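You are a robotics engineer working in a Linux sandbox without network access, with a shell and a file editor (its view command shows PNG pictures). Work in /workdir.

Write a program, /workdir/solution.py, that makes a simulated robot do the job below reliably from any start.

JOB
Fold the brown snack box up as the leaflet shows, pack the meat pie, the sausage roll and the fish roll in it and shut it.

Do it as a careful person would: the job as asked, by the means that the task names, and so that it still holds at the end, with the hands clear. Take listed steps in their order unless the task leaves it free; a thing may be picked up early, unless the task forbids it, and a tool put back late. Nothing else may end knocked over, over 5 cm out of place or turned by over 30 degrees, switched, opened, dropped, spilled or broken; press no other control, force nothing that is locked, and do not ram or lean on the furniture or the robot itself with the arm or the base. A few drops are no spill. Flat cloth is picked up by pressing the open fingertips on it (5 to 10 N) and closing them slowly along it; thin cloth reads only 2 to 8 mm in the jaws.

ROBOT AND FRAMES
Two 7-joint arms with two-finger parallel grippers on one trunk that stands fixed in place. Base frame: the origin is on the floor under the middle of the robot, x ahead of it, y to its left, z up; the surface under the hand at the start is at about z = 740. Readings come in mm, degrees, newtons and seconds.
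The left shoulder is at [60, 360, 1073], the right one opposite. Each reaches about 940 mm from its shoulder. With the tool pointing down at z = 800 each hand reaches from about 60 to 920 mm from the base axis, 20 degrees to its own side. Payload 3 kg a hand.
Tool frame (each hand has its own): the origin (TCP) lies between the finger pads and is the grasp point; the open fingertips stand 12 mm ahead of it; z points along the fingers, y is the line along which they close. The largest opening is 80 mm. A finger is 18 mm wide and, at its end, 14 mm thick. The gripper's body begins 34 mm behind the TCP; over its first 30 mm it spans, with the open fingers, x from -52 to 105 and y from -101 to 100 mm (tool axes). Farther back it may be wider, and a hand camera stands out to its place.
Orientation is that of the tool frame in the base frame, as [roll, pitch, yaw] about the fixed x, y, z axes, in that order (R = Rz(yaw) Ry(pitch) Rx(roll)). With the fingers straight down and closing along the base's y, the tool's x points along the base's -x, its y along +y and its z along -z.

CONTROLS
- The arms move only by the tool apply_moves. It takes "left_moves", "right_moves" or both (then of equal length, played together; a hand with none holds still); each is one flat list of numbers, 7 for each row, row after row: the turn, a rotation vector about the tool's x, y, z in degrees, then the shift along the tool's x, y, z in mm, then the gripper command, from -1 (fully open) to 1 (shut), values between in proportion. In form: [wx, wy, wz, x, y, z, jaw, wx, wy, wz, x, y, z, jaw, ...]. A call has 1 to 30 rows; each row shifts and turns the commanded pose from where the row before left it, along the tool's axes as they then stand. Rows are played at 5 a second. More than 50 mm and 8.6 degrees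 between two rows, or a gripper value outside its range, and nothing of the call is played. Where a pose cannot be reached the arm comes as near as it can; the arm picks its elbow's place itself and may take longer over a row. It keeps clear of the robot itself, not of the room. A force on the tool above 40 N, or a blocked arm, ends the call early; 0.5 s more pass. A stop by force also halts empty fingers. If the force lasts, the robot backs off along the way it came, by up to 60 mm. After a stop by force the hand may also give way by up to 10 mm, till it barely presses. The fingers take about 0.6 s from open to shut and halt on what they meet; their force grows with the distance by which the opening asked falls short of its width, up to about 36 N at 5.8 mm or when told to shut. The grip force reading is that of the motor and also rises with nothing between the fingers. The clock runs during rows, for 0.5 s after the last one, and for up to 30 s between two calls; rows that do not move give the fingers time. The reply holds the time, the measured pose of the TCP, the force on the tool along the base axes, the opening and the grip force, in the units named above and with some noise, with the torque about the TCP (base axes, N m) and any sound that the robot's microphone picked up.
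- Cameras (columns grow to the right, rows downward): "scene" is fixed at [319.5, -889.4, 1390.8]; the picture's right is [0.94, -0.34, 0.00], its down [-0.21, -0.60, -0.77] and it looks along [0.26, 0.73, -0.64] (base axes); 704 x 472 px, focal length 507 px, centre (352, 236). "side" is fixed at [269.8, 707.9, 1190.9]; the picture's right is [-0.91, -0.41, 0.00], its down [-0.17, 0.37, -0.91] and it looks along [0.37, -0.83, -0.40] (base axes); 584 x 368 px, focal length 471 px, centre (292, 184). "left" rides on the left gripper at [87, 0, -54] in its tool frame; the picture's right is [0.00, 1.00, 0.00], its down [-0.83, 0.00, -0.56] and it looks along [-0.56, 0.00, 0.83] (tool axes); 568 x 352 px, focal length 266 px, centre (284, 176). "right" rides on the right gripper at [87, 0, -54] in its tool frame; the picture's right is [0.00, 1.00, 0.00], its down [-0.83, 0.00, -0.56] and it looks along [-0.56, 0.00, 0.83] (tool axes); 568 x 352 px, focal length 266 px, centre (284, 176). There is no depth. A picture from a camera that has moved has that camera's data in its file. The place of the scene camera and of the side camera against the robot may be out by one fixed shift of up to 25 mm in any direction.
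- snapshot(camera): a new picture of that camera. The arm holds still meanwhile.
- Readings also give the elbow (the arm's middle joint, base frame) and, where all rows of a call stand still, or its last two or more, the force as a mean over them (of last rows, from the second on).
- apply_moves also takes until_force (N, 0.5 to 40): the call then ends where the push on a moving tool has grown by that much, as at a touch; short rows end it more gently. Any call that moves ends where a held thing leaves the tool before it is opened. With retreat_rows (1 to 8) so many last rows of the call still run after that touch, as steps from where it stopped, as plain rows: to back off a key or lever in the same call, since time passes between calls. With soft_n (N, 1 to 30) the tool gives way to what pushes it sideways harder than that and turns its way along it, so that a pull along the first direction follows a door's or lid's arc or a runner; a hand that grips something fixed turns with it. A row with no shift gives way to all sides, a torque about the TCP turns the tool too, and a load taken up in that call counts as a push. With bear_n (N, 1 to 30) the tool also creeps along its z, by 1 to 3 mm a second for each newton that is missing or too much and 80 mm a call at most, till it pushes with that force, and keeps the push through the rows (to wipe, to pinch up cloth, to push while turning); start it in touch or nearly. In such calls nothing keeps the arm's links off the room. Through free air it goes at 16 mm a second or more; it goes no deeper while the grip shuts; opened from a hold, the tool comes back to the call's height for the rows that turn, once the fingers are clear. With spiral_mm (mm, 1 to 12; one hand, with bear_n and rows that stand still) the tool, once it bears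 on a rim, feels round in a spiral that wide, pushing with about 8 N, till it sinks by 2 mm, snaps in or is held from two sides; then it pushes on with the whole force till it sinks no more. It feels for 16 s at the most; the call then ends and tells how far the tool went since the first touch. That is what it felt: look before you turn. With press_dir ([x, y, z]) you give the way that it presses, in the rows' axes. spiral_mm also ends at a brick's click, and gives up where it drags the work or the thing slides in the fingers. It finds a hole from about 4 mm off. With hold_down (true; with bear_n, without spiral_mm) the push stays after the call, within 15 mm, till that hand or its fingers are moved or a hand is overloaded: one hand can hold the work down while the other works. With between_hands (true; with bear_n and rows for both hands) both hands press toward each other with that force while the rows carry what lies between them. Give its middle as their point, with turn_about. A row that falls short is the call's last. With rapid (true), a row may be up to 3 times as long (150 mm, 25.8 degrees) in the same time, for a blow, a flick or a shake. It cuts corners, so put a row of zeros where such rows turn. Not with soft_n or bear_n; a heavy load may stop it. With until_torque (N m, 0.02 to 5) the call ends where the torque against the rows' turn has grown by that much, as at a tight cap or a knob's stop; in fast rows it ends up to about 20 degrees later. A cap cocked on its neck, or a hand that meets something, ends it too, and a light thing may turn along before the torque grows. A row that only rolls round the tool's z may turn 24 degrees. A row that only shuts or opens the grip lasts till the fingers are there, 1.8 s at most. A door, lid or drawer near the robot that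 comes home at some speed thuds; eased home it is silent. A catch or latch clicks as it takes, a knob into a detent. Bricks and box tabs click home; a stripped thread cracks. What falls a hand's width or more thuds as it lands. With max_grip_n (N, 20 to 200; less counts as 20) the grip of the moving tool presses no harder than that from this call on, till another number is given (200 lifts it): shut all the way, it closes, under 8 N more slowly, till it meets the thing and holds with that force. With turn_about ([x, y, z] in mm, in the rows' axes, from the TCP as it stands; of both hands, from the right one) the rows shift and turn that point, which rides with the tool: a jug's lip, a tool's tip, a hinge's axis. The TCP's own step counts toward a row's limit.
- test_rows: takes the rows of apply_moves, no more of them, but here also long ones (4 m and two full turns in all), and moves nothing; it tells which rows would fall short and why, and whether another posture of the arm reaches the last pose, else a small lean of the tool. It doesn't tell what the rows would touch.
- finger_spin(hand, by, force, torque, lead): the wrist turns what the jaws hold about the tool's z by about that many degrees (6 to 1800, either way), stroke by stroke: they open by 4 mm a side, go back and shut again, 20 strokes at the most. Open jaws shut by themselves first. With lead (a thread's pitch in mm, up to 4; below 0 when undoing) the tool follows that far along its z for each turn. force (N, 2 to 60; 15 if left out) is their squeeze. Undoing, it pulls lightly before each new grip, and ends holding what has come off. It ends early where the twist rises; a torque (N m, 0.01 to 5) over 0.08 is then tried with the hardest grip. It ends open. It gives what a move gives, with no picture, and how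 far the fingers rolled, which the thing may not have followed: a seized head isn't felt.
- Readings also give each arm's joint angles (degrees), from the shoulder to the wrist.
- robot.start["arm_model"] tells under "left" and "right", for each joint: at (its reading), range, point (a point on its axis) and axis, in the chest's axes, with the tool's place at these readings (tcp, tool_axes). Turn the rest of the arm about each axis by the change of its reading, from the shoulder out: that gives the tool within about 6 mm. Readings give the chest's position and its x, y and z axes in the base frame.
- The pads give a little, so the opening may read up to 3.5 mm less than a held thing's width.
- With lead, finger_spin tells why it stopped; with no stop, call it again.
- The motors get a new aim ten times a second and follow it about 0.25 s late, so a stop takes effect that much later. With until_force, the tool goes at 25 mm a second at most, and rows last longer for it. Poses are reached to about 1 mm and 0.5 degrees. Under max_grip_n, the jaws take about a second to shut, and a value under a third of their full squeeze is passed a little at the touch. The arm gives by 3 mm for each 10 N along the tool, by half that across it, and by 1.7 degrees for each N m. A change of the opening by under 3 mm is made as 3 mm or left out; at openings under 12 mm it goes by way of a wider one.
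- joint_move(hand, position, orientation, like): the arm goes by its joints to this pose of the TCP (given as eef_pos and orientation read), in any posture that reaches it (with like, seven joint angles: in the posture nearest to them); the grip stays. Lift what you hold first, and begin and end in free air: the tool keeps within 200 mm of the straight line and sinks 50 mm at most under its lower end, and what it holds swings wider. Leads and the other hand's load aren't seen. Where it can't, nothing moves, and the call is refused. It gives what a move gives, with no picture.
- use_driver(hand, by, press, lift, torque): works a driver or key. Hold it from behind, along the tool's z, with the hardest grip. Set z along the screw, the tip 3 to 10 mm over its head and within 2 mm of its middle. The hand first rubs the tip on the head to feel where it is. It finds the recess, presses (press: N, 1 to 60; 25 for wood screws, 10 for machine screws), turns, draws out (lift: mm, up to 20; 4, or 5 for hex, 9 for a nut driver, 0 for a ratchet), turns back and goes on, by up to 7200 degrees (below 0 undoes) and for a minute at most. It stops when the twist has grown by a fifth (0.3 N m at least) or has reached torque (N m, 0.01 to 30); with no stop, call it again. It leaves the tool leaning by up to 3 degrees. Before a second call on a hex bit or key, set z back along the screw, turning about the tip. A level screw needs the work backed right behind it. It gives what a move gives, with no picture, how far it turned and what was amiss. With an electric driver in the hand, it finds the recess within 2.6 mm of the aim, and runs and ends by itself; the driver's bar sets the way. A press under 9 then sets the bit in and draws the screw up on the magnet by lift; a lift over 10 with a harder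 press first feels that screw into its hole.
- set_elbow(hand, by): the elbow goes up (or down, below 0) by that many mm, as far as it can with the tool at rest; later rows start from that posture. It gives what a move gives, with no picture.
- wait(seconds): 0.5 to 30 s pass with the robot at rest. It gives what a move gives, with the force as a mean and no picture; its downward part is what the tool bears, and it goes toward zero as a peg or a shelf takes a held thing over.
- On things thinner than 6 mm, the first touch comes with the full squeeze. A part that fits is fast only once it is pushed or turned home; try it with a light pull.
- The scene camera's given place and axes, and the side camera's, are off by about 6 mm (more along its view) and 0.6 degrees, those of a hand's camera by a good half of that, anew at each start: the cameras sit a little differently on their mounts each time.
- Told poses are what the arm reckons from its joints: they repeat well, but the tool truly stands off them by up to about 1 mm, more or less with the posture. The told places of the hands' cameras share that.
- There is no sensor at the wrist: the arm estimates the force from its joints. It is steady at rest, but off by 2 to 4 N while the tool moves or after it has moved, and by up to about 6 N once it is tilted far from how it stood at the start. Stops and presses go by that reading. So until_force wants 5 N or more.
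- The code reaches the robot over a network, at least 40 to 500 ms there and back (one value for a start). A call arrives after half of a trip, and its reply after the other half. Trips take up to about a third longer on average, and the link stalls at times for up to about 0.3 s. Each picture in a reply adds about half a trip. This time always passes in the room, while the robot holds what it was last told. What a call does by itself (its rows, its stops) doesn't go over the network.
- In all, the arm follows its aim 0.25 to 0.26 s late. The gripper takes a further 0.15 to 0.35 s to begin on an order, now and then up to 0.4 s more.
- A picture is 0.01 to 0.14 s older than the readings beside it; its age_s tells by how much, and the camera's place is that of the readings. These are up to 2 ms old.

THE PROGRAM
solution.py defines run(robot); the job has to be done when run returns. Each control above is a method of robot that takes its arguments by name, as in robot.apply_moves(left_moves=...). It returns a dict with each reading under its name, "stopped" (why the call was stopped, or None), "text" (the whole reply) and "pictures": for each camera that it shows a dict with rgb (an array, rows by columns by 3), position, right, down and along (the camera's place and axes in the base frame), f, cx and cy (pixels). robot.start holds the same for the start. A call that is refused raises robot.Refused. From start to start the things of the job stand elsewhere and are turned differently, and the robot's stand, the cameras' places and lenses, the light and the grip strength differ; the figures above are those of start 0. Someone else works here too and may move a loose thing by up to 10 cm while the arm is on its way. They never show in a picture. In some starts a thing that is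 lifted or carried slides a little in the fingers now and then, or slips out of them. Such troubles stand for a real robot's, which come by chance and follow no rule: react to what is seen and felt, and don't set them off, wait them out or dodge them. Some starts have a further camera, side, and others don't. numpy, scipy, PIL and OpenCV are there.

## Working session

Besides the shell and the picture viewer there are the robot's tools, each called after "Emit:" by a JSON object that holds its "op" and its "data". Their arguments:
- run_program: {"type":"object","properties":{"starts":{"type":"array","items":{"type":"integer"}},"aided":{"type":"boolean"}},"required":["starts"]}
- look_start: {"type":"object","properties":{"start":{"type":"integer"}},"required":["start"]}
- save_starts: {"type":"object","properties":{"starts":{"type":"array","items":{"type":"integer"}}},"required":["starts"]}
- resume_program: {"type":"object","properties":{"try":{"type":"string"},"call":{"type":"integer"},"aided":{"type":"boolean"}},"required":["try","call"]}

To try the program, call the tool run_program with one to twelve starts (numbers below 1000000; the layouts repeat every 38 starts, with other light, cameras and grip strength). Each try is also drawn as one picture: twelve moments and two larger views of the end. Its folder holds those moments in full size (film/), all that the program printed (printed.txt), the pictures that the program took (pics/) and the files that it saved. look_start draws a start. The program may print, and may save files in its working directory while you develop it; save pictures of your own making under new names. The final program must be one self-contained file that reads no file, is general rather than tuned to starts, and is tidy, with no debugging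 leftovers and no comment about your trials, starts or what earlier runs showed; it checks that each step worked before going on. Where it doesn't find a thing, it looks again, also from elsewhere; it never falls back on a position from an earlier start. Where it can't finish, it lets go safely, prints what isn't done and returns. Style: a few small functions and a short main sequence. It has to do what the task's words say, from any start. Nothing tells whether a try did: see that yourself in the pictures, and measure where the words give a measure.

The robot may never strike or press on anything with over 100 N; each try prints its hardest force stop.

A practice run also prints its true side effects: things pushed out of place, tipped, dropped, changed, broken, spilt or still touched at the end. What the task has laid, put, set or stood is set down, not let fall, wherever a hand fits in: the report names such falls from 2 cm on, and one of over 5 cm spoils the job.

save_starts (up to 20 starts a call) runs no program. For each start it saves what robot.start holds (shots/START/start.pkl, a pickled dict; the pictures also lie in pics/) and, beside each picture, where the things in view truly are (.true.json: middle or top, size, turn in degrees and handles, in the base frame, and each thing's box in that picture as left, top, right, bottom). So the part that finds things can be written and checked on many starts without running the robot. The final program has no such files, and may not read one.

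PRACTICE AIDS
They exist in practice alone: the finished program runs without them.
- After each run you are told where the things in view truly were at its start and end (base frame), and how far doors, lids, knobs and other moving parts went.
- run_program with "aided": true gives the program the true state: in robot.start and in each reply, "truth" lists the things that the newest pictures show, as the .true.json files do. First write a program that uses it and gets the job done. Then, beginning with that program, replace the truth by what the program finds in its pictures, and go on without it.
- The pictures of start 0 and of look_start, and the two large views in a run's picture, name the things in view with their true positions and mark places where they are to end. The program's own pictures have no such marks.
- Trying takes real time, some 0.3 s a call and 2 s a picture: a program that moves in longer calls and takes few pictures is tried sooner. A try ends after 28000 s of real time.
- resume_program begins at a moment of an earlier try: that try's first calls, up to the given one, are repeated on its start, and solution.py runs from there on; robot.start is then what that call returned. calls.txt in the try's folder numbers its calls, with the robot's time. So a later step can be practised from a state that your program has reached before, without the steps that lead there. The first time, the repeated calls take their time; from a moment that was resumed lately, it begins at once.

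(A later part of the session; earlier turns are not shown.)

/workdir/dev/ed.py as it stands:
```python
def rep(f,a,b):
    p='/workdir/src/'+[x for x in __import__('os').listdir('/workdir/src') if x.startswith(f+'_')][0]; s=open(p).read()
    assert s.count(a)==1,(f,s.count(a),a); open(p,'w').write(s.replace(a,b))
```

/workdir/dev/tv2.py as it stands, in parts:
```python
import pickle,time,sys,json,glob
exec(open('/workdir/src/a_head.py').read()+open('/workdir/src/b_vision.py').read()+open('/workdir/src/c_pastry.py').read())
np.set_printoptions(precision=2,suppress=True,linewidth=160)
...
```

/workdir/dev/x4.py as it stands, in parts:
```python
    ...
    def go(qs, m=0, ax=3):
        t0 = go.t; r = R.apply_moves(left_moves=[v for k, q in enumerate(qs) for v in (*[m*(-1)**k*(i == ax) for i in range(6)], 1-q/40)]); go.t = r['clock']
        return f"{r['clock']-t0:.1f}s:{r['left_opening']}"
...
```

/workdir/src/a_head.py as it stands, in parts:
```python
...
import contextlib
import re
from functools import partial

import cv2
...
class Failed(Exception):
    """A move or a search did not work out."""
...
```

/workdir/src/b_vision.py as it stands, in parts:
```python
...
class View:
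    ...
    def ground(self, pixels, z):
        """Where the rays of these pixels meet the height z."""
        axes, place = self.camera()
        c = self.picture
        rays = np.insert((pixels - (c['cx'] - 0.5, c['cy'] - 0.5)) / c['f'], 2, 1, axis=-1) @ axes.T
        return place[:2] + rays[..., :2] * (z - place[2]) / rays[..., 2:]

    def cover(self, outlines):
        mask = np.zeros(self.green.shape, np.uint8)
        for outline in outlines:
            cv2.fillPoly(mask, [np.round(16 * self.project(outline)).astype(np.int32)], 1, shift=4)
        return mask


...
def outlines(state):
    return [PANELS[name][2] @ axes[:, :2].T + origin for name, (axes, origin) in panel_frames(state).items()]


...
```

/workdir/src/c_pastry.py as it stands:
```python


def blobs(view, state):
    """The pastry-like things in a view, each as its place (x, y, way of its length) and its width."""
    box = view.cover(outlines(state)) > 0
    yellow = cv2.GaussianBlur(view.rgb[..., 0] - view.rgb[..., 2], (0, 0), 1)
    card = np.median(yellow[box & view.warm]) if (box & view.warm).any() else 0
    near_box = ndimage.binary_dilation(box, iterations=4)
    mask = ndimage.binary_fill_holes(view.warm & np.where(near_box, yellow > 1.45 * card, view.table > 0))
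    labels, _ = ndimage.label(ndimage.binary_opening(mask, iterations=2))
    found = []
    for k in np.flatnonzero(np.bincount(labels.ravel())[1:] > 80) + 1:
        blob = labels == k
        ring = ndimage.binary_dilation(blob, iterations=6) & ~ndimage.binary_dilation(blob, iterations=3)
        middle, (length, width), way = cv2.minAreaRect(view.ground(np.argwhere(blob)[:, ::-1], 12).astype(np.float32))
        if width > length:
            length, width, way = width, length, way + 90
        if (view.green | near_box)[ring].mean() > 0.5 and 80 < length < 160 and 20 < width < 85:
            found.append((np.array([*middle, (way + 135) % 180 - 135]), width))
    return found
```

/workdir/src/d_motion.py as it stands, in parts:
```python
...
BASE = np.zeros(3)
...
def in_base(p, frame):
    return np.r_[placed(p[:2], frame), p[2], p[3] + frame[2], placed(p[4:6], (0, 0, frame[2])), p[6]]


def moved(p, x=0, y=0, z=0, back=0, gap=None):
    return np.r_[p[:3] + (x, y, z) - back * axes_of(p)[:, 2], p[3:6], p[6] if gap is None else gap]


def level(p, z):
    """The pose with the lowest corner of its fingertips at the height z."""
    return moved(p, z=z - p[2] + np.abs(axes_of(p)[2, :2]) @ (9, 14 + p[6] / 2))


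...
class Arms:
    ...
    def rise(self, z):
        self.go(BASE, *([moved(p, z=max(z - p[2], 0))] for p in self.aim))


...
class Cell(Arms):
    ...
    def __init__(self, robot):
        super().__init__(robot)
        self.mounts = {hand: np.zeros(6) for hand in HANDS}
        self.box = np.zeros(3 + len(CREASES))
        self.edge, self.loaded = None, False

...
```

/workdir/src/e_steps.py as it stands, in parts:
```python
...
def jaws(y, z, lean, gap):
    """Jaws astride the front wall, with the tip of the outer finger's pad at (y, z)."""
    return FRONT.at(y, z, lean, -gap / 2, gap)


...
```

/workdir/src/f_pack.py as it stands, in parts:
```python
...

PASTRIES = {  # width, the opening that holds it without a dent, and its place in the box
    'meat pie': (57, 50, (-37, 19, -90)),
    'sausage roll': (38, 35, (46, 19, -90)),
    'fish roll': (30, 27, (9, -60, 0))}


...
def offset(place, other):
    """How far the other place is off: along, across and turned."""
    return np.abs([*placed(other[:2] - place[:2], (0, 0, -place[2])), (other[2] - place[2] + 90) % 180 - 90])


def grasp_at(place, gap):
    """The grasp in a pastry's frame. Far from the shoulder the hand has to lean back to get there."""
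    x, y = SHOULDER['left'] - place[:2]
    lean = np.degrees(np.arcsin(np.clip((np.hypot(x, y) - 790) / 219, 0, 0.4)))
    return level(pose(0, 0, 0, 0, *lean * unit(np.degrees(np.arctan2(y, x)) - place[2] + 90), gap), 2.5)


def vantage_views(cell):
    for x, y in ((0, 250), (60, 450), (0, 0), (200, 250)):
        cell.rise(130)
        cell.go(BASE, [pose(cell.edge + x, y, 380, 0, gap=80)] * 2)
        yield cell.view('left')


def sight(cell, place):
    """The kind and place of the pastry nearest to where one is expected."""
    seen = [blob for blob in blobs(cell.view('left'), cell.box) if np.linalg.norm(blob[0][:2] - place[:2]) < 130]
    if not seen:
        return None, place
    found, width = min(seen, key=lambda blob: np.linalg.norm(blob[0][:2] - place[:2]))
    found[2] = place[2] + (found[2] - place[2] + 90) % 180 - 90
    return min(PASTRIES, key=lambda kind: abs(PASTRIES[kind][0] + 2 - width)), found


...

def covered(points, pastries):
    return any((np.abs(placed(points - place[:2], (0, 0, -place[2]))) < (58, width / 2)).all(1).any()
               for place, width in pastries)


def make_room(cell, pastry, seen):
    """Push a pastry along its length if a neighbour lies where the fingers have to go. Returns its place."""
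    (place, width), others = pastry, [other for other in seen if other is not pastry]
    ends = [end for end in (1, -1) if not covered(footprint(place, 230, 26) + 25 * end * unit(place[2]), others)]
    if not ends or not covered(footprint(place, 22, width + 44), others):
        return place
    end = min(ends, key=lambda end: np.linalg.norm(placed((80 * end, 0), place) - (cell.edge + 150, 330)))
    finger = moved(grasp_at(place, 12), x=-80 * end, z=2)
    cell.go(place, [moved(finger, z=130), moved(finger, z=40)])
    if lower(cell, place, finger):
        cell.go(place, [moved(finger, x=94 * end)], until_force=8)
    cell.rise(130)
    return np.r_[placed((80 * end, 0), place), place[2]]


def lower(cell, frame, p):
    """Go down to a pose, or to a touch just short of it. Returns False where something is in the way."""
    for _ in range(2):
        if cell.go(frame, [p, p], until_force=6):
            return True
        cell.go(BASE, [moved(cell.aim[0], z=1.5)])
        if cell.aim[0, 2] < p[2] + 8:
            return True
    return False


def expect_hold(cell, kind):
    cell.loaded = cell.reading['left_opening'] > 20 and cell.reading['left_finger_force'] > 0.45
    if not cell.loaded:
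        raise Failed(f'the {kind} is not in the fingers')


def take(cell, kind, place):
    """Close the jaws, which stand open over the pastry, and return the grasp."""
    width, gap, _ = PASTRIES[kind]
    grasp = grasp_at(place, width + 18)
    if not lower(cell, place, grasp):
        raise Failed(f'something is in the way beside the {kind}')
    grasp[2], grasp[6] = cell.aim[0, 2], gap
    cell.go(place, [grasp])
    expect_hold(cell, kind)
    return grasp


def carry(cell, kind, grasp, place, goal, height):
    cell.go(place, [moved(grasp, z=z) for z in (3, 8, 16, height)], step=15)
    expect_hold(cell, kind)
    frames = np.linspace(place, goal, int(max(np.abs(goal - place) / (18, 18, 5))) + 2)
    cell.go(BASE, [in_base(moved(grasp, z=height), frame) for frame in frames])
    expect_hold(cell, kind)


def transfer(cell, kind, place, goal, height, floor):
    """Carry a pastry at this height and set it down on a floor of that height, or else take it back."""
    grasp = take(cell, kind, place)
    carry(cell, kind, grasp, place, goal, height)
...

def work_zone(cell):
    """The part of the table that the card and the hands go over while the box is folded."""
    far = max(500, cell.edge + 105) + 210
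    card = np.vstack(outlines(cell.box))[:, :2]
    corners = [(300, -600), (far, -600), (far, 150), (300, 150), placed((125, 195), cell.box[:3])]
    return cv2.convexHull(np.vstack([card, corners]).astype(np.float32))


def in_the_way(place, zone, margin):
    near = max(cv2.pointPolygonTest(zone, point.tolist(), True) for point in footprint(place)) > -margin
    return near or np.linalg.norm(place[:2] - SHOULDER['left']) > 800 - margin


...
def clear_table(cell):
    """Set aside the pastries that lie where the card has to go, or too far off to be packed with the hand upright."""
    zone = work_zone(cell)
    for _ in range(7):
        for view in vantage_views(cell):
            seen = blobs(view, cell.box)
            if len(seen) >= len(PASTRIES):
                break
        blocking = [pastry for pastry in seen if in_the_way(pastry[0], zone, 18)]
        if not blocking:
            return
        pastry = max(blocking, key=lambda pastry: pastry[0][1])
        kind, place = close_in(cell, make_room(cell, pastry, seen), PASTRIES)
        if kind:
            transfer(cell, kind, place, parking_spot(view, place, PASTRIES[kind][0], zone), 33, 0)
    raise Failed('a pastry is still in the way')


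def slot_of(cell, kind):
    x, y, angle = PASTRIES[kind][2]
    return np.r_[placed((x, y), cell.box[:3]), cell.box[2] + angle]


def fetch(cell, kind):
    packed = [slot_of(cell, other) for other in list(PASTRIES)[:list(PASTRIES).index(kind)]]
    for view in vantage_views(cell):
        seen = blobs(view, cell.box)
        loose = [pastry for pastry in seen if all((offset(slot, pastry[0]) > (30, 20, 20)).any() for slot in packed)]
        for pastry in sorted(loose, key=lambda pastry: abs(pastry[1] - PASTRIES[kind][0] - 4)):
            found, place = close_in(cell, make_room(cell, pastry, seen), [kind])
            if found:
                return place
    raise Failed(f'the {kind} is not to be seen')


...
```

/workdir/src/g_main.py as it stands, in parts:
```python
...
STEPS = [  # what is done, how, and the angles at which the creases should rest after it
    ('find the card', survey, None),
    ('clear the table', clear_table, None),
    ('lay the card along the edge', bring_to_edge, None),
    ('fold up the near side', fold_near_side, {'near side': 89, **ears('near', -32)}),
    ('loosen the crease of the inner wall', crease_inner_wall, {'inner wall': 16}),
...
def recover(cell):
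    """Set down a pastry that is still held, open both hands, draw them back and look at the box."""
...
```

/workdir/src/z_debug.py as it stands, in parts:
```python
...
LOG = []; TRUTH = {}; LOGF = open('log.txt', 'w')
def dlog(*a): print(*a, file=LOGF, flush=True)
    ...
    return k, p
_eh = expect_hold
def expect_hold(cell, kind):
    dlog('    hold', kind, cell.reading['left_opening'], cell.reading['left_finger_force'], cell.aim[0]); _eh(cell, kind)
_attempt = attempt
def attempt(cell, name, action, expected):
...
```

```bash
cd /workdir; cat src/b_vision.py; cat dev/off.py dev/wid.py dev/lg.py dev/ed.py dev/x4.py; ls runs | tail -40
```

```text
# ---------------------------------------------------------------- seeing

class View:
    """A hand camera's picture, sorted into green table and warm-coloured things on it."""

    def __init__(self, hand, picture, mount):
        self.hand, self.picture, self.mount = hand, picture, mount
        self.rgb = picture['rgb'].astype(np.float32)
        smooth = cv2.GaussianBlur(self.rgb, (0, 0), 1)
        red, green, blue = np.moveaxis(smooth / (smooth.sum(2, keepdims=True) + 12), 2, 0)
        self.green = ndimage.binary_opening((green - red > 0.05) & (green - blue > 0.05), iterations=2)
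        self.warm = (red - green > 0.03) & (red - blue > 0.11)
        self.table = np.zeros(self.green.shape, np.uint8)
        if self.green.any():
            cv2.fillConvexPoly(self.table, cv2.convexHull(cv2.findNonZero(self.green.astype(np.uint8))), 1)
        self.votes = (self.warm * self.table - 1. * self.green).astype(np.float32)

    def camera(self):
        axes = np.array([self.picture[k] for k in ('right', 'down', 'along')], float).T
        return axes @ turn(*self.mount[3:]), self.picture['position'] - TABLE + axes @ self.mount[:3]

    def project(self, points):
        axes, place = self.camera()
        p, c = (points - place) @ axes, self.picture
        return p[..., :2] * c['f'] / np.maximum(p[..., 2:], 20) + (c['cx'] - 0.5, c['cy'] - 0.5)

    def ground(self, pixels, z):
        """Where the rays of these pixels meet the height z."""
        axes, place = self.camera()
        c = self.picture
        rays = np.insert((pixels - (c['cx'] - 0.5, c['cy'] - 0.5)) / c['f'], 2, 1, axis=-1) @ axes.T
        return place[:2] + rays[..., :2] * (z - place[2]) / rays[..., 2:]

    def cover(self, outlines):
        mask = np.zeros(self.green.shape, np.uint8)
        for outline in outlines:
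            cv2.fillPoly(mask, [np.round(16 * self.project(outline)).astype(np.int32)], 1, shift=4)
        return mask


def sample(image, pixels):
    return ndimage.map_coordinates(image, [pixels[..., 1], pixels[..., 0]], np.float32, order=1)


def panel_frames(state):
    """Each panel's axes and origin, for a state made of the box's x, y, angle and the angles of its creases."""
    frames = {'floor': (turn(z=state[2]), np.array([state[0], state[1], HALF]))}
    for name, angle in zip(CREASES, state[3:]):
        parent, (x, y, way), _ = PANELS[name]
        axes, origin = frames[parent]
        fold = turn(*unit(way - 90) * angle)
        frames[name] = axes @ fold, origin + axes @ ((x, y, 0) - fold @ (x, y, 0))
    return frames


def outlines(state):
    return [PANELS[name][2] @ axes[:, :2].T + origin for name, (axes, origin) in panel_frames(state).items()]


def rim():
    """Points along all panels' edges: the panel's number, the point, the way along the edge and the way out."""
    rows = []
    for k, (_, _, outline) in enumerate(PANELS.values()):
        outline = np.array(outline, float)
        sense = np.sign(cv2.contourArea(outline.astype(np.float32), True))
        for a, b in zip(outline, np.roll(outline, -1, 0)):
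            length = np.linalg.norm(b - a)
            dx, dy = (b - a) / length
            rows += [(k, *(a + s * np.array([dx, dy])), dx, dy, sense * dy, -sense * dx)
                     for s in np.arange(4, length - 3, 7)]
    rows = np.array(rows)
    return rows[:, 0].astype(int), rows[:, 1:3], rows[:, 3:5], rows[:, 5:]


RIM = rim()


def rim_points(state):
    """The rim in the base frame: points, ways along, ways out and the panels' normals."""
    axes, origins = (np.array(part)[RIM[0]] for part in zip(*panel_frames(state).values()))
    points, along, out = (np.einsum('nij,nj->ni', axes[:, :, :2], part) for part in RIM[1:])
    return points + origins, along, out, axes[:, :, 2]


def match_edges(view, state, reach):
    """Find the card's border with the table near each rim point that the model shows against the table."""
    points, along, out, normals = rim_points(state)
    pixels = view.project(points)
    across = (view.project(points + along) - pixels)[:, ::-1] * (1, -1)
    across /= np.linalg.norm(across, axis=1, keepdims=True) + 1e-9
    across *= np.sign(((view.project(points + out) - pixels) * across).sum(1, keepdims=True))
    faces = HALF * normals * np.sign(((view.project(points + normals) - pixels) * across).sum(1, keepdims=True))
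    pixels = view.project(points + faces)
    free = sample(view.cover(outlines(state)), pixels + 3 * across) < 0.1
    steps = np.arange(-reach - 3, reach + 3.1, 0.5)
    line = pixels[:, None] + steps[:, None] * across[:, None]
    tint = sample(view.rgb[..., 1] - view.rgb[..., 0], line)
    fits = (sample(view.warm, line[:, :-12]) > 0.9) & (sample(view.green, line[:, 12:]) > 0.9)
    fits &= (tint[:, 5:-7] < 0) & (tint[:, 7:-5] > 0)
    cost = np.where(fits, np.abs(steps[6:-6]), np.inf)
    found = np.flatnonzero(free & np.isfinite(cost.min(1)))
    first = cost[found].argmin(1)
    window = tint[found[:, None], first[:, None] + np.arange(13)]
    inside, outside = window[:, :2].mean(1, keepdims=True), window[:, -2:].mean(1, keepdims=True)
    shift = steps[first] - 0.25 + 0.5 * ((outside - window) / (outside - inside + 1e-6)).clip(0, 1).sum(1)
    return found, faces[found], across[found], pixels[found] + shift[:, None] * across[found]


def fit_edges(views, state, slack, calibrate=False):
    """Refine the state (and the cameras' mounts) on the card's borders. Returns it and how many points agree."""
    mounts = list({view.hand: view.mount for view in views}.values()) if calibrate else []
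    prior = np.concatenate([state, *mounts])
    slack = np.concatenate([slack] + [(5, 5, 10, 0.6, 0.6, 0.6)] * len(mounts))

    def misses(values):
        for k, mount in enumerate(mounts):
            mount[:] = values[len(state) + 6 * k:][:6]
        points = rim_points(values[:len(state)])[0]
        return np.concatenate([((view.project(points[found] + faces) - seen) * across).sum(1)
                               for view, (found, faces, across, seen) in zip(views, matches)])

    values = prior.copy()
    for reach in (14, 10, 6, 4, 3, 3):
        matches = [match_edges(view, values[:len(state)], reach) for view in views]
        miss = misses(values)
        slopes = np.array([misses(values + 0.05 * step) - miss for step in np.eye(len(values))]).T / 0.05
        change = np.zeros(len(values))
        for _ in range(4):
            weighted = slopes.T / (1 + ((miss + slopes @ change) * 4 / reach) ** 2)
            change = np.linalg.solve(weighted @ slopes + np.diag(slack ** -2.),
                                     (prior - values) / slack ** 2 - weighted @ miss)
        values += change
        miss = misses(values)
    return values[:len(state)], int((np.abs(miss) < 1).sum())


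def overlap(views, state):
    shapes = outlines(state)
    return sum(float((view.votes * view.cover(shapes)).sum()) for view in views)


def settle(views, state):
    """Shift and turn the model till it covers the most card and the least table."""
    best = overlap(views, state)
    for size in (24, 12, 6, 3):
        steps = np.eye(3, len(state)) * [[size], [size], [size / 4]]
        while True:
            score, trial = max(((overlap(views, state + step), state + step) for step in (*steps, *-steps)),
                               key=lambda pair: pair[0])
            if score <= best:
                break
            best, state = score, trial
    return state


def search(views, state):
    """Try the model everywhere on the table."""
    grid = np.mgrid[400:860:20, -400:200:20].reshape(2, -1).T
    results = []
    for angle in range(-60, 61, 6):
        points, _, out, _ = rim_points(np.r_[0, 0, angle, state[3:]])
        inner = (points - 14 * out)[::6] + np.insert(grid, 2, 0, axis=1)[:, None]
        scores = sum(sample(view.votes, view.project(inner)).sum(1) for view in views)
        results.append((scores.max(), *grid[scores.argmax()], angle))
    trials = [settle(views, np.r_[pose, state[3:]]) for _, *pose in sorted(results)[-3:]]
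    return max(trials, key=lambda trial: overlap(views, trial))
import pickle,glob,sys,time
for f in sorted(glob.glob('/workdir/src/[a-y]*.py')): exec(open(f).read())
from PIL import Image
np.set_printoptions(precision=2,suppress=True,linewidth=170)
_s=open('/workdir/src/z_debug.py').read(); exec(_s[_s.index('TN ='):_s.index('LOG = []')]); exec(_s[_s.index('def trueframe'):_s.index('def _view')])
def load(run): return pickle.load(open(glob.glob(f'/workdir/runs/{run}*')[0]+'/log.pkl','rb'))
def draw(v,st,reach=3,sc=2):
    im=cv2.resize(v.picture['rgb'],None,fx=sc,fy=sc,interpolation=cv2.INTER_CUBIC)
    for o in outlines(st): cv2.polylines(im,[np.round(16*(sc*v.project(o)+.5*(sc-1))).astype(np.int32)],True,(0,0,255),1,cv2.LINE_AA,4)
    for p in match_edges(v,st,reach)[3]: cv2.circle(im,tuple(int(round(x)) for x in sc*p+.5*(sc-1)),1,(255,0,0),-1)
    return im
def sheet(ims,cols):
    h,w=ims[0].shape[:2]; W=Image.new('RGB',(w*cols,h*((len(ims)+cols-1)//cols)))
    for i,im in enumerate(ims): W.paste(Image.fromarray(im),((i%cols)*w,(i//cols)*h))
    W.save('/workdir/dev/t.png')
def resid(v,st):
    f,fa,ac,se=match_edges(v,st,3); return ((v.project(rim_points(st)[0][f]+fa)-se)*ac).sum(1)
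import sys,glob,pickle,collections
src=''.join(open(f).read() for f in sorted(glob.glob('/workdir/src/[a-y]*.py')))
src=src.replace("(way + 135) % 180 - 135]), width))","(way + 135) % 180 - 135]), width, length, view.rgb[ndimage.binary_erosion(blob,iterations=2)].mean(0), cv2.contourArea(cv2.convexHull(view.ground(np.argwhere(blob)[:, ::-1], 12).astype(np.float32))), np.median(view.rgb[box&view.warm],0)))")
exec(src)
np.set_printoptions(precision=2,suppress=True,linewidth=200)
W=collections.defaultdict(list)
for d in sorted(glob.glob('/workdir/runs/09[1-3]*')):
    LOG,_=pickle.load(open(d+'/log.pkl','rb'))
    for i,l in enumerate(LOG):
        if l['hand']!='left' or not ('pack' in l['step'] or 'clear' in l['step']): continue
        v=View('left',l['picture'],l['mount']); z=l['aim'][0,2]
        B=blobs(v,l['box'])
        for k in PASTRIES:
            t=l['truth'].get(k)
            if not t: continue
            c=np.array(t['centre'][:2]); inbox=(np.abs(placed(c-l['box'][:2],(0,0,-l['box'][2])))<95).all()
            m=[b for b in B if np.linalg.norm(b[0][:2]-c)<25]
            zz=42 if z<60 else 150 if z<170 else 220 if z<300 else 380
            near=np.linalg.norm(c-l['aim'][0,:2])<(30 if zz==42 else 40)
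            if zz<200 and not near or zz==220: continue
            if m: b=m[0]; R,G,Bl=b[3]; W[zz,k,bool(inbox)].append((b[1],b[2],b[2]/b[1],G/R,(G-Bl)/(R-Bl),b[4]/b[1]/b[2]))
for k in sorted(W): w=np.array(W[k]); print(k,len(w),*(np.percentile(c,(0,50,100)) for c in w.T))
import sys,glob,re
# lg.py RUN [from] [mode: s = short]
for d in sorted(glob.glob(f'/workdir/runs/{sys.argv[1]}*')):
    L=open(d+'/log.txt').read().split('\n'); frm=sys.argv[2] if len(sys.argv)>2 else ''; mode=sys.argv[3] if len(sys.argv)>3 else ''
    print('==',d.split('/')[-1],[l[:12] for l in L if l.startswith('  edge')][:1]); on=False; prev={}
    for l in L:
        on=on or frm in l
        if ' look ' in l:
            t=dict(re.findall(r'(\w+)=(-?\d+/\S+)',l))
            for k,v in t.items():
                e,tr=v.split('/')
                if k in prev and abs(int(e)-prev[k])<=2 and (tr=='?' or abs(int(e)-int(tr))<=4): l=l.replace(f' {k}={v}','')
                prev[k]=int(e)
        if not on or l.startswith('  edge') or l.startswith('    hold') and 'h' not in mode: continue
        if 's' in mode and (('sight' in l and 'None' not in l) or 'held thing' in l or l.endswith('|')): continue
        if l.startswith('  FAILED') and ('row' in l): l=l[:8]
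        l=re.sub(r' +',' ',l).replace('(the readings are from after the stop)','').replace('; the commanded pose is now the measured one','').replace('out of reach, approached as far as the arm can','OOR').replace('the force on the tool passed its limit at','LIMIT')
        print(l[:290],end='\n' if l[:1]!='[' else ' ')
def rep(f,a,b):
    p='/workdir/src/'+[x for x in __import__('os').listdir('/workdir/src') if x.startswith(f+'_')][0]; s=open(p).read()
    assert s.count(a)==1,(f,s.count(a),a); open(p,'w').write(s.replace(a,b))
def exp(cell):
    R = cell.robot
    def go(qs, m=0, ax=3):
        t0 = go.t; r = R.apply_moves(left_moves=[v for k, q in enumerate(qs) for v in (*[m*(-1)**k*(i == ax) for i in range(6)], 1-q/40)]); go.t = r['clock']
        return f"{r['clock']-t0:.1f}s:{r['left_opening']}"
    go.t = 0; go([48])
    for d in (0.5, 1, 1.4, 1.7, 2, 2.5, -1, -1.4, -1.7, -2.5):
        out = []
        for _ in range(2):
            go([48]); a = go([27]); out.append(a+'>'+go([27+d]*3))
        dlog('rest', d, *out)
    for m in (0, 1, 3, 8):
        for d in (0, 1, 1.4, 2, 2.8):
            out = []
            for _ in range(3):
                go([48]); out.append(go([27]+[27+d]*5, m))
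            dlog('move', m, d, *out)
    raise SystemExit
STEPS[0] = ('find the card', exp, None)
087_start31
087_start34
088_start27
089_start27
089_start34
089_start35
090_start34
091_start27
091_start28
091_start31
091_start34
091_start35
091_start6
092_start1
092_start2
092_start23
092_start31
092_start32
092_start34
093_start23
093_start3
093_start32
093_start36
093_start4
093_start7
094_start36
095_start36
096_start36
097_start3
097_start36
098_start36
099_start36
100_start27
100_start3
100_start36
101_start27
101_start3
101_start36
101_start8
102_start36
```

```bash
cd /workdir; cat src/e_steps.py
```

```text
def survey(cell):
    """Find the flat card and the table's edge, and learn from the card how the cameras sit on the hands."""
    views = cell.views_from(*OVERVIEW)
    state = search(views, cell.box)
    x, y = min(state[0], 570), state[1]
    for left, right in ((0, -90), (-180, 0), (-90, 90)):
        views += cell.views_from(pose(x, y + 110, 220, left, gap=80), pose(x, y - 250, 220, right, gap=80))
    slack = np.r_[50, 50, 20, np.full(len(CREASES), 0.05)]
    for calibrate in (False, True, True):
        state, support = fit_edges(views, state, slack, calibrate)
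    if support < 500:
        raise Failed('the flat card is not to be seen')
    cell.box = state
    cell.edge = min(np.percentile(view.ground(np.argwhere(view.green)[:, ::-1], 0)[:, 0], 0.1) for view in views[-2:])


# ---------------------------------------------------------------- moving the box about

def is_at(cell, goal, slack):
    return (np.abs(cell.box[:3] - goal) < slack).all()


CORNERS = np.array([(98, 171.5), (90.5, -349.5)])  # a finger in the flat card's inner corners, front and back


def corner_finger(hand, corner, side, frames):
    """A finger in the near (-1) or far (1) corner, leaning as much as the arm needs to get there."""
    yaw = {'left': -180, 'right': 180}[hand] * (side > 0)
    for lean in (15, 25, 35):
        finger = level(pose(*corner * (side, 1), 0, yaw, ry=-lean * side), 1.6)
        if all(stretch(hand, in_base(finger, frame)) < 785 for frame in frames):
            return finger, True
    return finger, False


def plan_push(start, goal):
    """Push each end of the card from the side it needs. A front end too far for the left hand is fetched first."""
    need = (placed(CORNERS * (0, 1), goal) - placed(CORNERS * (0, 1), start))[:, 0]
    sides = np.where(need + 0.3 * need[::-1] > 0, -1, 1)  # a push at one end swings the other end back
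    left, reached = corner_finger('left', CORNERS[0], sides[0], (start, goal))
    if reached:
        return {'left': left, 'right': corner_finger('right', CORNERS[1], sides[1], (start, goal))[0]}, goal
    return {'right': corner_finger('right', CORNERS[0], 1, [start])[0]}, np.r_[placed((-50, 0), start), start[2] + 16]


def push_card(cell, goal):
    start = cell.box[:3]
    fingers, goal = plan_push(start, goal)
    if 'left' not in fingers:
        cell.go(BASE, [OVERVIEW[0]])
    spots = {hand: moved(p, *np.sign(p[:2]) * (7, 4)) for hand, p in fingers.items()}
    cell.move(**{hand: [moved(p, z=110), moved(p, z=35), moved(p, z=12)] for hand, p in spots.items()})
    if cell.move(**{hand: [moved(p, z=5), moved(p, z=2), p] for hand, p in spots.items()}, until_force=12):
        ways = {hand: [in_base(p, frame) for frame in np.linspace(start, goal, 12)] for hand, p in fingers.items()}
        if cell.go(BASE, **ways, step=9, until_force=15):
            cell.go(goal, **{hand: [moved(p, z=2), moved(p, z=20)] for hand, p in spots.items()})


def bring_to_edge(cell):
    """Lay the flat card along the table's edge, with its near side wall hanging over."""
    goal = np.array([cell.edge + 108, -115, 0])
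    for _ in range(5):
        push_card(cell, goal)
        cell.look()
        if is_at(cell, goal - (20, 0, 0), (37, 30, 6)):
            return
    raise Failed('the card does not lie along the edge')


WALL_GRIP = pose(-91.5, 50, 32, -90, rx=-12)


def expect_card(cell, hand):
    opening = cell.reading[hand + '_opening']
    if not 1 < opening < 6:
        raise Failed(f'the fingers stand {opening} mm apart, so they do not hold the card')


def take_wall(cell, hand, grip, gap=36, **other):
    """Close a hand on a standing wall, while the other one takes its own way."""
    above = moved(grip, back=55, gap=gap)
    cell.move(**{hand: [level(above, 130), above, moved(grip, gap=gap), grip, grip]}, **other)
    expect_card(cell, hand)


def leave_wall(grip, gap=30):
    return [moved(grip, gap=gap)] * 2 + [moved(grip, back=60, gap=gap)]


def shift(cell, x, y, angle=0):
    """Slide the box by its near wall to where the arms can do the next fold."""
    goal = np.array([x, y, angle], float)
    for _ in range(3):
        if is_at(cell, goal, (12, 22, 4)):
            return
        take_wall(cell, 'left', WALL_GRIP)
        frames = np.linspace(cell.box[:3], goal, int(np.abs(goal - cell.box[:3]) @ (1, 1, 5) / 20) + 2)
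        cell.go(BASE, [in_base(moved(WALL_GRIP, z=1.5), frame) for frame in frames])
        cell.box[:3] = goal
        cell.move([WALL_GRIP, *leave_wall(WALL_GRIP)])
        cell.look()
    raise Failed('the box does not stay where it is put')


# ---------------------------------------------------------------- folding

def hover(holder):
    return [level(holder, z) for z in (130, 70, 30, 15, 10, 7)]


def press(holder, z=-2.5):
    """Down onto the card; the arm gives, so that the depth sets the force."""
    return [level(holder, h) for h in (5.6, 4.8, 4, 3.2, *np.linspace(2.4, z, 5))]


def unpress(holder):
    return [level(holder, 2), level(holder, 7)]


def sweep(cell, way, back):
    """Fold a panel too far with the right hand, hold it till the crease takes the bend, and let it come back."""
    cell.move(right=way + [way[-1]] * 18, step=6)
    cell.move(right=back, step=20)


def arc(panel, start, end, step=4):
    poses = [panel.on(angle) for angle in np.linspace(start, end, int(abs(end - start) / step) + 1)]
    return [moved(p, z=max(6.2 - p[2], 0)) if start else p for p in poses]


def sweep_side(cell, side, holder, start):
    way = arc(side, start, 168)
    outside = moved(way[0], *22 * unit(side.way))
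    cell.move(hover(holder), [level(outside, 130)] + [moved(outside, z=z) for z in (50, 20, 8, 3, 0)])
    cell.move(press(holder, -3))
    sweep(cell, way, arc(side, 160, 80, 8) + [side.at(35, 90, 25)])


def fold_near_side(cell):
    sweep_side(cell, Section(-91.5, 5, 180, 0, 53.2), pose(30, 75, 0, -180, rx=-12), 0)


def break_crease(cell, hands, grip, holder, depth, pivot, tilt, share):
    """Raise a panel that lies too flat to get under: hold it down and tip the rest of the box up about its crease."""
    lifter, presser = hands
    take_wall(cell, lifter, grip, **{presser: hover(holder)})
    cell.move(**{presser: press(holder, depth)})
    way = [tipped(grip, pivot, part, share) for part in np.linspace((0, 0), tilt, 16)]
    cell.move(**{lifter: way[1:] + [way[-1]] * 15})
    cell.move(**{lifter: way[:6:-1] + [way[6]] * 3 + way[6::-1] + leave_wall(grip, 36),
                 presser: [level(holder, depth)] * 9 + unpress(holder) + [level(holder, 40)]})


def work_place(cell):
    x = max(495, cell.edge + 40)
    return x, -115 - 0.9 * (x - 495)


def crease_inner_wall(cell):
    shift(cell, *work_place(cell))
    break_crease(cell, ('right', 'left'), pose(-93.5, -58, 35, 90, rx=20), pose(35, 157, 0, -90), -1.5,
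                 (0, 149.5, HALF), (-48, 0), 0.7)


def fold_far_side(cell):
    if cell.angle('far side') < 9:
        shift(cell, *work_place(cell))
        break_crease(cell, ('left', 'right'), pose(-94, 70, 38, -90, ry=-4), pose(108, -75, 0, 180, ry=20), -0.5,
                     (91.5, 0, HALF), (0, 44), 0.65)
        cell.look({'far side': 16})
    sweep_side(cell, Section(91.5, -35, 0, 180, 53.2), pose(-25, 35, 0, 0, rx=-12), 15)


def turn_ear(cell, hands, holder, sx, sy):
    """Take an ear of a standing side and turn it in about its upright crease."""
    turner, presser = hands

    def at(angle):
        spot = placed((0, 45 * sy), (91.5 * sx, 93.2 * sy, angle * sx * sy))
        yaw = sx * sy * (angle - 90) - 180 * (sx < 0 < sy)  # the left wrist has more room turned the other way round
        return pose(*spot, 25, yaw)
    around = moved(at(0), x=18 * sx, gap=60)
    cell.move(**{turner: [level(around, 130), moved(around, z=55), around], presser: [level(holder, 7)]})
    cell.move(**{presser: press(holder, 0)})
    cell.move(**{turner: [moved(at(0), x=x * sx, gap=gap) for x, gap in ((12, 44), (6, 28), (0, 16), (0, 0), (0, 0))]})
    expect_card(cell, turner)
    angles = *np.linspace(0, 144, 19), *[144] * 15, *np.linspace(144, 82, 9)
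    cell.move(**{turner: [at(angle) for angle in angles]})
    expect_card(cell, turner)
    cell.move(**{turner: leave_wall(at(82), 24), presser: unpress(holder)})


def turn_ears(cell, hands, holder, end, sy):
    cell.move(**{hands[1]: hover(holder)[:3]})
    for side, sx in (('far', 1), ('near', -1)):
        ear = 3 + CREASES.index(f'{side} {end} ear')
        if cell.box[ear] < 60:
            turn_ear(cell, hands, holder, sx, sy)
            cell.box[ear] = 80


def turn_front_ears(cell):
    turn_ears(cell, ('left', 'right'), pose(0, -180, 0, 90), 'front', 1)


def turn_back_ears(cell):
    turn_ears(cell, ('right', 'left'), pose(0, 134, 0, -90, rx=-10), 'back', -1)


LID_HOLDER = pose(0, -230, 0, 90, rx=10)
FRONT = Section(0, 0, 90, 0)


def fold_inner_wall(cell):
    wall = Section(0, 149.5, 90, 0, 59.5, offset=14)

    def on(angle):
        p = wall.on(angle, 6, np.interp(angle, (0, 20, 70, 100), (5, 12, 12, 16)))
        return moved(p, z=max(4.5 - p[2], 0))
    outside = moved(on(8), y=14)
    cell.move([level(outside, 130), moved(outside, z=30), moved(outside, z=5), moved(on(8), y=10)], hover(LID_HOLDER))
    cell.move(right=press(LID_HOLDER, -3))
    cell.move([on(angle) for angle in range(8, 153, 4)] + [on(152)] * 15, step=5)
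    cell.move([on(angle) for angle in range(145, 80, -10)] + [FRONT.at(182, 85, 0, 0)], step=12)


def raise_front_wall(cell):
    def grip(front, inner):
        y, z = (96.5, HALF) + 53 * unit(front) + 50 * unit(front + inner)
        return moved(pose(0, y, z, 0, rx=0.55 * (front + inner - 90)), back=-8)
    take_wall(cell, 'left', grip(0, 85), 40, right=hover(LID_HOLDER))
    cell.move(right=press(LID_HOLDER, -3.5))
    angles = *np.linspace((0, 85), (88, 55), 25), *[(88, 55)] * 15, *np.linspace((88, 55), (50, 80), 9)
    cell.move([grip(*pair) for pair in angles] + leave_wall(grip(50, 80)))


def jaws(y, z, lean, gap):
    """Jaws astride the front wall, with the tip of the outer finger's pad at (y, z)."""
    return FRONT.at(y, z, lean, -gap / 2, gap)


def lock_tabs(cell):
    """The tabs drag on the floor. Rocking the shut jaws lifts them along, and they drop in when the grip eases."""
    for _ in range(8):
        for lean in (0, 0, 7, 14, 7, 0):
            cell.move([moved(jaws(98, 14, lean, cell.reading['left_opening']), gap=0)] * 3)
        cell.move([jaws(99, 14, 0, 14)] * 5)
        if cell.clicks >= 2:
            return
    raise Failed('the tabs do not click in')


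def roll_inner_wall(cell):
    """Straddle the two walls, roll the inner one over the ears and down, and lock it."""
    if cell.clicks >= 2:
        return
    holder = pose(0, -135, 0, 90, rx=20)
    keys = [((142, 39, 20, 80), 0), ((96, 42, 25, 80), 12), ((97, 42, 42, 80), 5), ((97, 42, 42, 48), 8),
            ((97, 39, 12, 40), 2), ((97, 32, 0, 36), 1), ((97, 13, 0, 36), 5), ((97, 13, 0, 26), 3)]
    cell.move([jaws(150, 130, 15, 80), jaws(150, 60, 20, 80), jaws(*keys[0][0])], hover(holder))
    cell.move(right=press(holder, -1))
    cell.move([jaws(*key) for (a, _), (b, n) in zip(keys, keys[1:]) for key in np.linspace(a, b, n + 1)[1:]], step=8)
    lock_tabs(cell)
    cell.move(leave_wall(jaws(99, 14, 0, 14)), unpress(holder))


def hold_by_wall(depth):
    return [moved(WALL_GRIP, z=-z) for z in range(1, depth + 1)]


def tuck_back_ears(cell):
    """The ears have sprung back; now that the sides are locked, push them well in, out of the back wall's way."""
    shift(cell, max(560, cell.edge + 100), -10)
    take_wall(cell, 'left', WALL_GRIP)
    cell.move(hold_by_wall(3))
    for sx in (1, -1):
        def at(angle):
            spot = placed((HALF * sx, -46), (91.5 * sx, -93.2, -angle * sx)) - (14 * sx, 9)
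            return pose(*spot, 36, 90, rx=12)
        cell.move(right=[level(at(62), 100)] + [at(angle) for angle in np.linspace(62, 170, 15)] + [at(170)] * 15
                  + [at(angle) for angle in np.linspace(170, 86, 7)] + [level(at(86), 90)])
    cell.move([WALL_GRIP, *leave_wall(WALL_GRIP)])


def raise_back_wall(cell):
    """Tip the box forward to get a finger under the lid's end, and swing lid and back wall up as one."""
    back = Section(0, -96.6, -90, -90, 280.4)

    def on(angle):
        return back.on(angle, np.interp(angle, (25, 70), (55, 20)), 22)
    tips = [tipped(WALL_GRIP, (0, 97.85, 0), (-angle, 0)) for angle in (0, 2, 4, 6, 8)]
    outside = moved(on(9), y=-35, z=3)
    take_wall(cell, 'left', WALL_GRIP, right=[pose(0, -400, 170, -90, rx=30), moved(outside, z=60), outside])
    cell.move(tips + tips[-1:])
    cell.move(right=[on(9)], step=8)
    cell.move(tips[::-1] + hold_by_wall(6))
    cell.move(right=[on(angle) for angle in (*np.linspace(9, 93, 34), *[93] * 10, *range(88, 59, -5))]
              + [moved(on(60), y=-90), moved(on(60), y=-90, z=50)])
    cell.move([WALL_GRIP, *leave_wall(WALL_GRIP)], [pose(0, -350, 280, 0)])


def fold_on_lid(cell, panel, holder, top, depth=-6, ajar=13, posture=None):
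    """Press the lid down flat, with a finger of the other hand under the panel, and sweep the panel over."""
    def on_lid(angle):
        y, z = (-96.6, HALF) + (-96.6 - holder[1]) * unit(180 - angle) + HALF * unit(90 - angle)
        return level(moved(holder, y=y - holder[1]), z + 1)
    way = arc(panel, 24, top)
    outside = moved(way[0], *24 * unit(panel.way))
    high = pose(*outside[:2], 220, panel.yaw)
    waiting = pose(holder[0], -20, 220, holder[3])
    if posture:
        cell.move([waiting], [pose(*HOME['right'][:4])])
        cell.swing('right', cell.box[:3], high, posture)
    cell.move([waiting], [high, moved(high, z=-85), moved(outside, z=15)])
    cell.move([moved(on_lid(36), z=60)] + [on_lid(angle) for angle in np.linspace(36, ajar, 9)])
    cell.move(right=[moved(outside, z=4), (outside + way[0]) / 2, way[0]])
    cell.move([on_lid(angle) for angle in np.linspace(ajar, 1, 10)] + press(holder, depth),
              list(np.linspace(way[0], way[2], 10)))
    away = panel.at(70, 100, 0)
    sweep(cell, way[2:], arc(panel, top - 8, top / 2, 8) + [panel.at(40, 70, 10), away, moved(away, y=-110, z=110)])
    cell.move([on_lid(angle) for angle in (0, 2, 6, 12, 20, 28, 36)] + [level(on_lid(36), 200), waiting])
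    if posture:
        cell.swing('right', cell.box[:3], HOME['right'])


def fold_near_wing(cell):
    x = max(497, cell.edge + 35)
    shift(cell, x, 0.4 * (x - 497), 36)
    fold_on_lid(cell, Section(-87.1, -238, 180, 0, 44.5), pose(25, -220, 0, -180, rx=-12), 170,
                posture=(-80, 65, 85, 140, -80, 60, 15))


def fold_far_wing(cell):
    shift(cell, max(500, cell.edge + 55), -25)
    fold_on_lid(cell, Section(87.1, -240, 0, 180, 44.5), pose(-25, -220, 0, 0, rx=-12), 170)


def fold_flap(cell):
    """Only so far that the flap keeps its spring: that is what holds the lid shut."""
    fold_on_lid(cell, Section(0, -332.6, -90, 90, 44), pose(0, -220, 0, -90, rx=-12), 103, depth=-3.8, ajar=8)
```

```bash
cd /workdir; cp -r src dev/src_bak_102; cat > /tmp/e.py <<'EOF'
exec(open('/workdir/dev/ed.py').read())
rep('a', "import re\nfrom functools import partial", "import re\nfrom collections import namedtuple\nfrom functools import partial")
open('/workdir/src/c_pastry.py','w').write('''

Blob = namedtuple('Blob', 'place width slenderness')  # a place is x, y and the way of the thing's length


def crust(view, state):
    """The pixels that show pastry: the warm ones on the table, and on the box those yellower than its card."""
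    box = view.cover(outlines(state)) > 0
    yellow = cv2.GaussianBlur(view.rgb[..., 0] - view.rgb[..., 2], (0, 0), 1)
    card = np.median(yellow[box & view.warm]) if (box & view.warm).any() else 0
    box = ndimage.binary_dilation(box, iterations=4)
    mask = ndimage.binary_fill_holes(view.warm & np.where(box, yellow > 1.45 * card, view.table > 0))
    return ndimage.binary_opening(mask, iterations=2), box


def blobs(view, state):
    """The pastry-like things in a view."""
    mask, box = crust(view, state)
    labels, _ = ndimage.label(mask)
    found = []
    for k in np.flatnonzero(np.bincount(labels.ravel())[1:] > 80) + 1:
        blob = labels == k
        ring = ndimage.binary_dilation(blob, iterations=6) & ~ndimage.binary_dilation(blob, iterations=3)
        middle, (length, width), way = cv2.minAreaRect(view.ground(np.argwhere(blob)[:, ::-1], 12).astype(np.float32))
        if width > length:
            length, width, way = width, length, way + 90
        if (view.green | box)[ring].mean() > 0.5 and 80 < length < 160 and 20 < width < 85:
            found.append(Blob(np.array([*middle, (way + 135) % 180 - 135]), width, length / width))
    return found
''')
rep('f', """PASTRIES = {  # width, the opening that holds it without a dent, and its place in the box
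    'meat pie': (57, 50, (-37, 19, -90)),
    'sausage roll': (38, 35, (46, 19, -90)),
    'fish roll': (30, 27, (9, -60, 0))}
""", """Pastry = namedtuple('Pastry', 'width slenderness gap slot')  # the gap is the opening that holds it without a dent
PASTRIES = {'meat pie': Pastry(57, 2.0, 51, (-37, 19, -90)),
            'sausage roll': Pastry(38, 2.9, 36.3, (46, 19, -90)),
            'fish roll': Pastry(30, 3.9, 28.7, (9, -60, 0))}
""")
s=open('/workdir/src/f_pack.py').read()
a=s.index('def sight('); b=s.index('def covered(')
s=s[:a]+'''def unlikeness(blob, kind):
    return abs(blob.slenderness - PASTRIES[kind].slenderness)


def sight(cell, place):
    """The kind and place of the pastry nearest to where one is expected."""
    seen = [blob for blob in blobs(cell.view('left'), cell.box) if np.linalg.norm(blob.place[:2] - place[:2]) < 130]
    if not seen:
        return None, place
    blob = min(seen, key=lambda blob: np.linalg.norm(blob.place[:2] - place[:2]))
    found = np.r_[blob.place[:2], place[2] + (blob.place[2] - place[2] + 90) % 180 - 90]
    return min(PASTRIES, key=partial(unlikeness, blob)), found


def close_in(cell, place, kinds):
    """Come down over a pastry of one of these kinds, aiming anew till it is seen right under the open jaws."""
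    for _ in range(4):
        cell.go(place, [moved(level(grasp_at(place, 80), 30), back=120)] * 2)
        kind, found = sight(cell, place)
        if (offset(place, found) > (30, 30, 20)).any():
            place = found
            continue
        if kind not in kinds:
            break
        grasp = grasp_at(found, PASTRIES[kind].width + 18)
        cell.go(found, [level(grasp, 100), level(grasp, 62)])
        cell.go(found, [level(grasp, 42)] * 2, until_force=6)
        check, place = sight(cell, found)
        if check and (offset(found, place) < (12, 5, 8)).all():
            return kind, found
        cell.rise(130)
    return None, place


'''+s[b:]
s=s.replace("for place, width in pastries)","for place, width, _ in pastries)").replace("(place, width), others = pastry,","(place, width, _), others = pastry,")
a=s.index('def lower('); b=s.index('def work_zone(')
s=s[:a]+'''def lower(cell, frame, p):
    """Go down to a pose, or to a touch just short of it. Returns False where something is in the way."""
    for _ in range(3):
        if cell.go(frame, [p, p], until_force=6):
            return True
        cell.go(BASE, [moved(cell.aim[0], z=1.5)])
        if cell.aim[0, 2] < p[2] + 8:
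            return True
    return False


def between_jaws(cell):
    """The pastry's shape in the middle of the hand camera's picture; it stays the same while the pastry is held."""
    view = cell.view('left')
    middle = int(view.picture['cx'])
    return crust(view, cell.box)[0][:, middle - 20:middle + 20]


def take(cell, kind, place):
    """Close the jaws, which stand open over the pastry, and lift it a little. Where it stays behind, grip closer."""
    width, _, gap, _ = PASTRIES[kind]
    if not lower(cell, place, grasp_at(place, width + 18)):
        raise Failed(f'something is in the way beside the {kind}')
    for _ in range(3):
        grasp = np.r_[0, 0, cell.aim[0, 2], grasp_at(place, gap - 1.2 * min(cell.slips[kind], 3))[3:]]
        cell.go(place, [grasp])
        before, cell.loaded = between_jaws(cell), True
        cell.go(place, [moved(grasp, z=z) for z in (3, 8, 13, 18, 18, 18)])
        if slipped(before, between_jaws(cell)) < 15:
            return grasp
        cell.slips[kind] += 1
        cell.go(place, [moved(grasp, z=z) for z in (13, 8, 5, 3, 1, 0)] + [moved(grasp, gap=width + 10)] * 3)
        cell.loaded = False
    raise Failed(f'the {kind} does not stay in the fingers')


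def slipped(before, after):
    return (before != after).mean(1).sum()


def carry(cell, grasp, place, goal, height):
    frames = np.linspace(place, goal, int(max(np.abs(goal - place) / (18, 18, 5))) + 2)
    cell.go(BASE, [in_base(moved(grasp, z=height), frame) for frame in frames], step=20)


def transfer(cell, kind, place, goal, height, floor):
    """Carry a pastry at this height and set it down on a floor of that height, or else take it back."""
    grasp = take(cell, kind, place)
    carry(cell, grasp, place, goal, height)
    if not lower(cell, goal, moved(grasp, z=floor + 2)):
        carry(cell, grasp, goal, place, height)
        raise Failed(f'something lies where the {kind} has to go')
    loose, cell.loaded = moved(cell.aim[0], gap=PASTRIES[kind].width + 7), False
    cell.go(BASE, [loose, loose, level(loose, 80)], step=20)


'''+s[b:]
s=s.replace("in_the_way(pastry[0], zone, 18)","in_the_way(pastry.place, zone, 18)").replace("key=lambda pastry: pastry[0][1])","key=lambda pastry: pastry.place[1])")
s=s.replace("PASTRIES[kind][0], zone)","PASTRIES[kind].width, zone)").replace("PASTRIES[kind][2]","PASTRIES[kind].slot")
s=s.replace("""        loose = [pastry for pastry in seen if all((offset(slot, pastry[0]) > (30, 20, 20)).any() for slot in packed)]
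        for pastry in sorted(loose, key=lambda pastry: abs(pastry[1] - PASTRIES[kind][0] - 4)):""","""        loose = [blob for blob in seen if all((offset(slot, blob.place) > (30, 20, 20)).any() for slot in packed)]
        for pastry in sorted(loose, key=partial(unlikeness, kind=kind)):""")
open('/workdir/src/f_pack.py','w').write(s)
rep('a', "from collections import namedtuple", "from collections import Counter, namedtuple")
rep('d', "self.edge, self.loaded = None, False", "self.edge, self.loaded, self.slips = None, False, Counter()")
rep('z', """_eh = expect_hold
def expect_hold(cell, kind):
    dlog('    hold', kind, cell.reading['left_opening'], cell.reading['left_finger_force'], cell.aim[0]); _eh(cell, kind)
""", """_bj = between_jaws; BJ = []
def between_jaws(cell):
    TRUTH.clear(); r = _bj(cell); LOG[-1]['bj'] = True
    t = min((t for k, t in TRUTH.items() if k in PASTRIES), key=lambda t: np.linalg.norm(t['centre'][:2]-cell.aim[0, :2]), default=None)
    if cell.aim[0, 2] > 12: dlog(f"    hold {cell.aim[0,6]:.1f}", cell.reading['left_opening'], cell.reading['left_finger_force'], f"moved {slipped(BJ[-1], r):.1f} of {BJ[-1].mean(1).sum():.0f}", t and (t['name'], round(t['centre'][2]-LASTZ[0], 1)))
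    elif t: LASTZ[0] = t['centre'][2]
    BJ.append(r); return r
LASTZ = [0]
""")
EOF
python /tmp/e.py; cat > dev/x5.py <<'EOF'
def exp(cell):
    zone = np.float32([(0, -900), (10, -900), (10, -890)])
    for rnd in range(2):
        for kind in PASTRIES:
            try:
                for view in vantage_views(cell):
                    seen = blobs(view, cell.box)
                    if len(seen) >= 3: break
                for pastry in sorted(seen, key=partial(unlikeness, kind=kind)):
                    found, place = close_in(cell, make_room(cell, pastry, seen), [kind])
                    if found: break
                else: raise Failed('not found '+kind)
                grasp = take(cell, kind, place)
                goal = place+(-90, -60, 25)
                carry(cell, grasp, place, goal, 33); carry(cell, grasp, goal, place, 33); between_jaws(cell)
                if not lower(cell, place, moved(grasp, z=2)): raise Failed('blocked')
                loose, cell.loaded = moved(cell.aim[0], gap=PASTRIES[kind].width + 7), False
                cell.go(BASE, [loose, loose, level(loose, 80)], step=20)
            except Failed as e:
                dlog('  FAILED', e); recover(cell)
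    raise SystemExit
STEPS[1] = ('clear the table', exp, None)
EOF
python mk.py extra=dev/x5.py
```

```text
1259 lines
```

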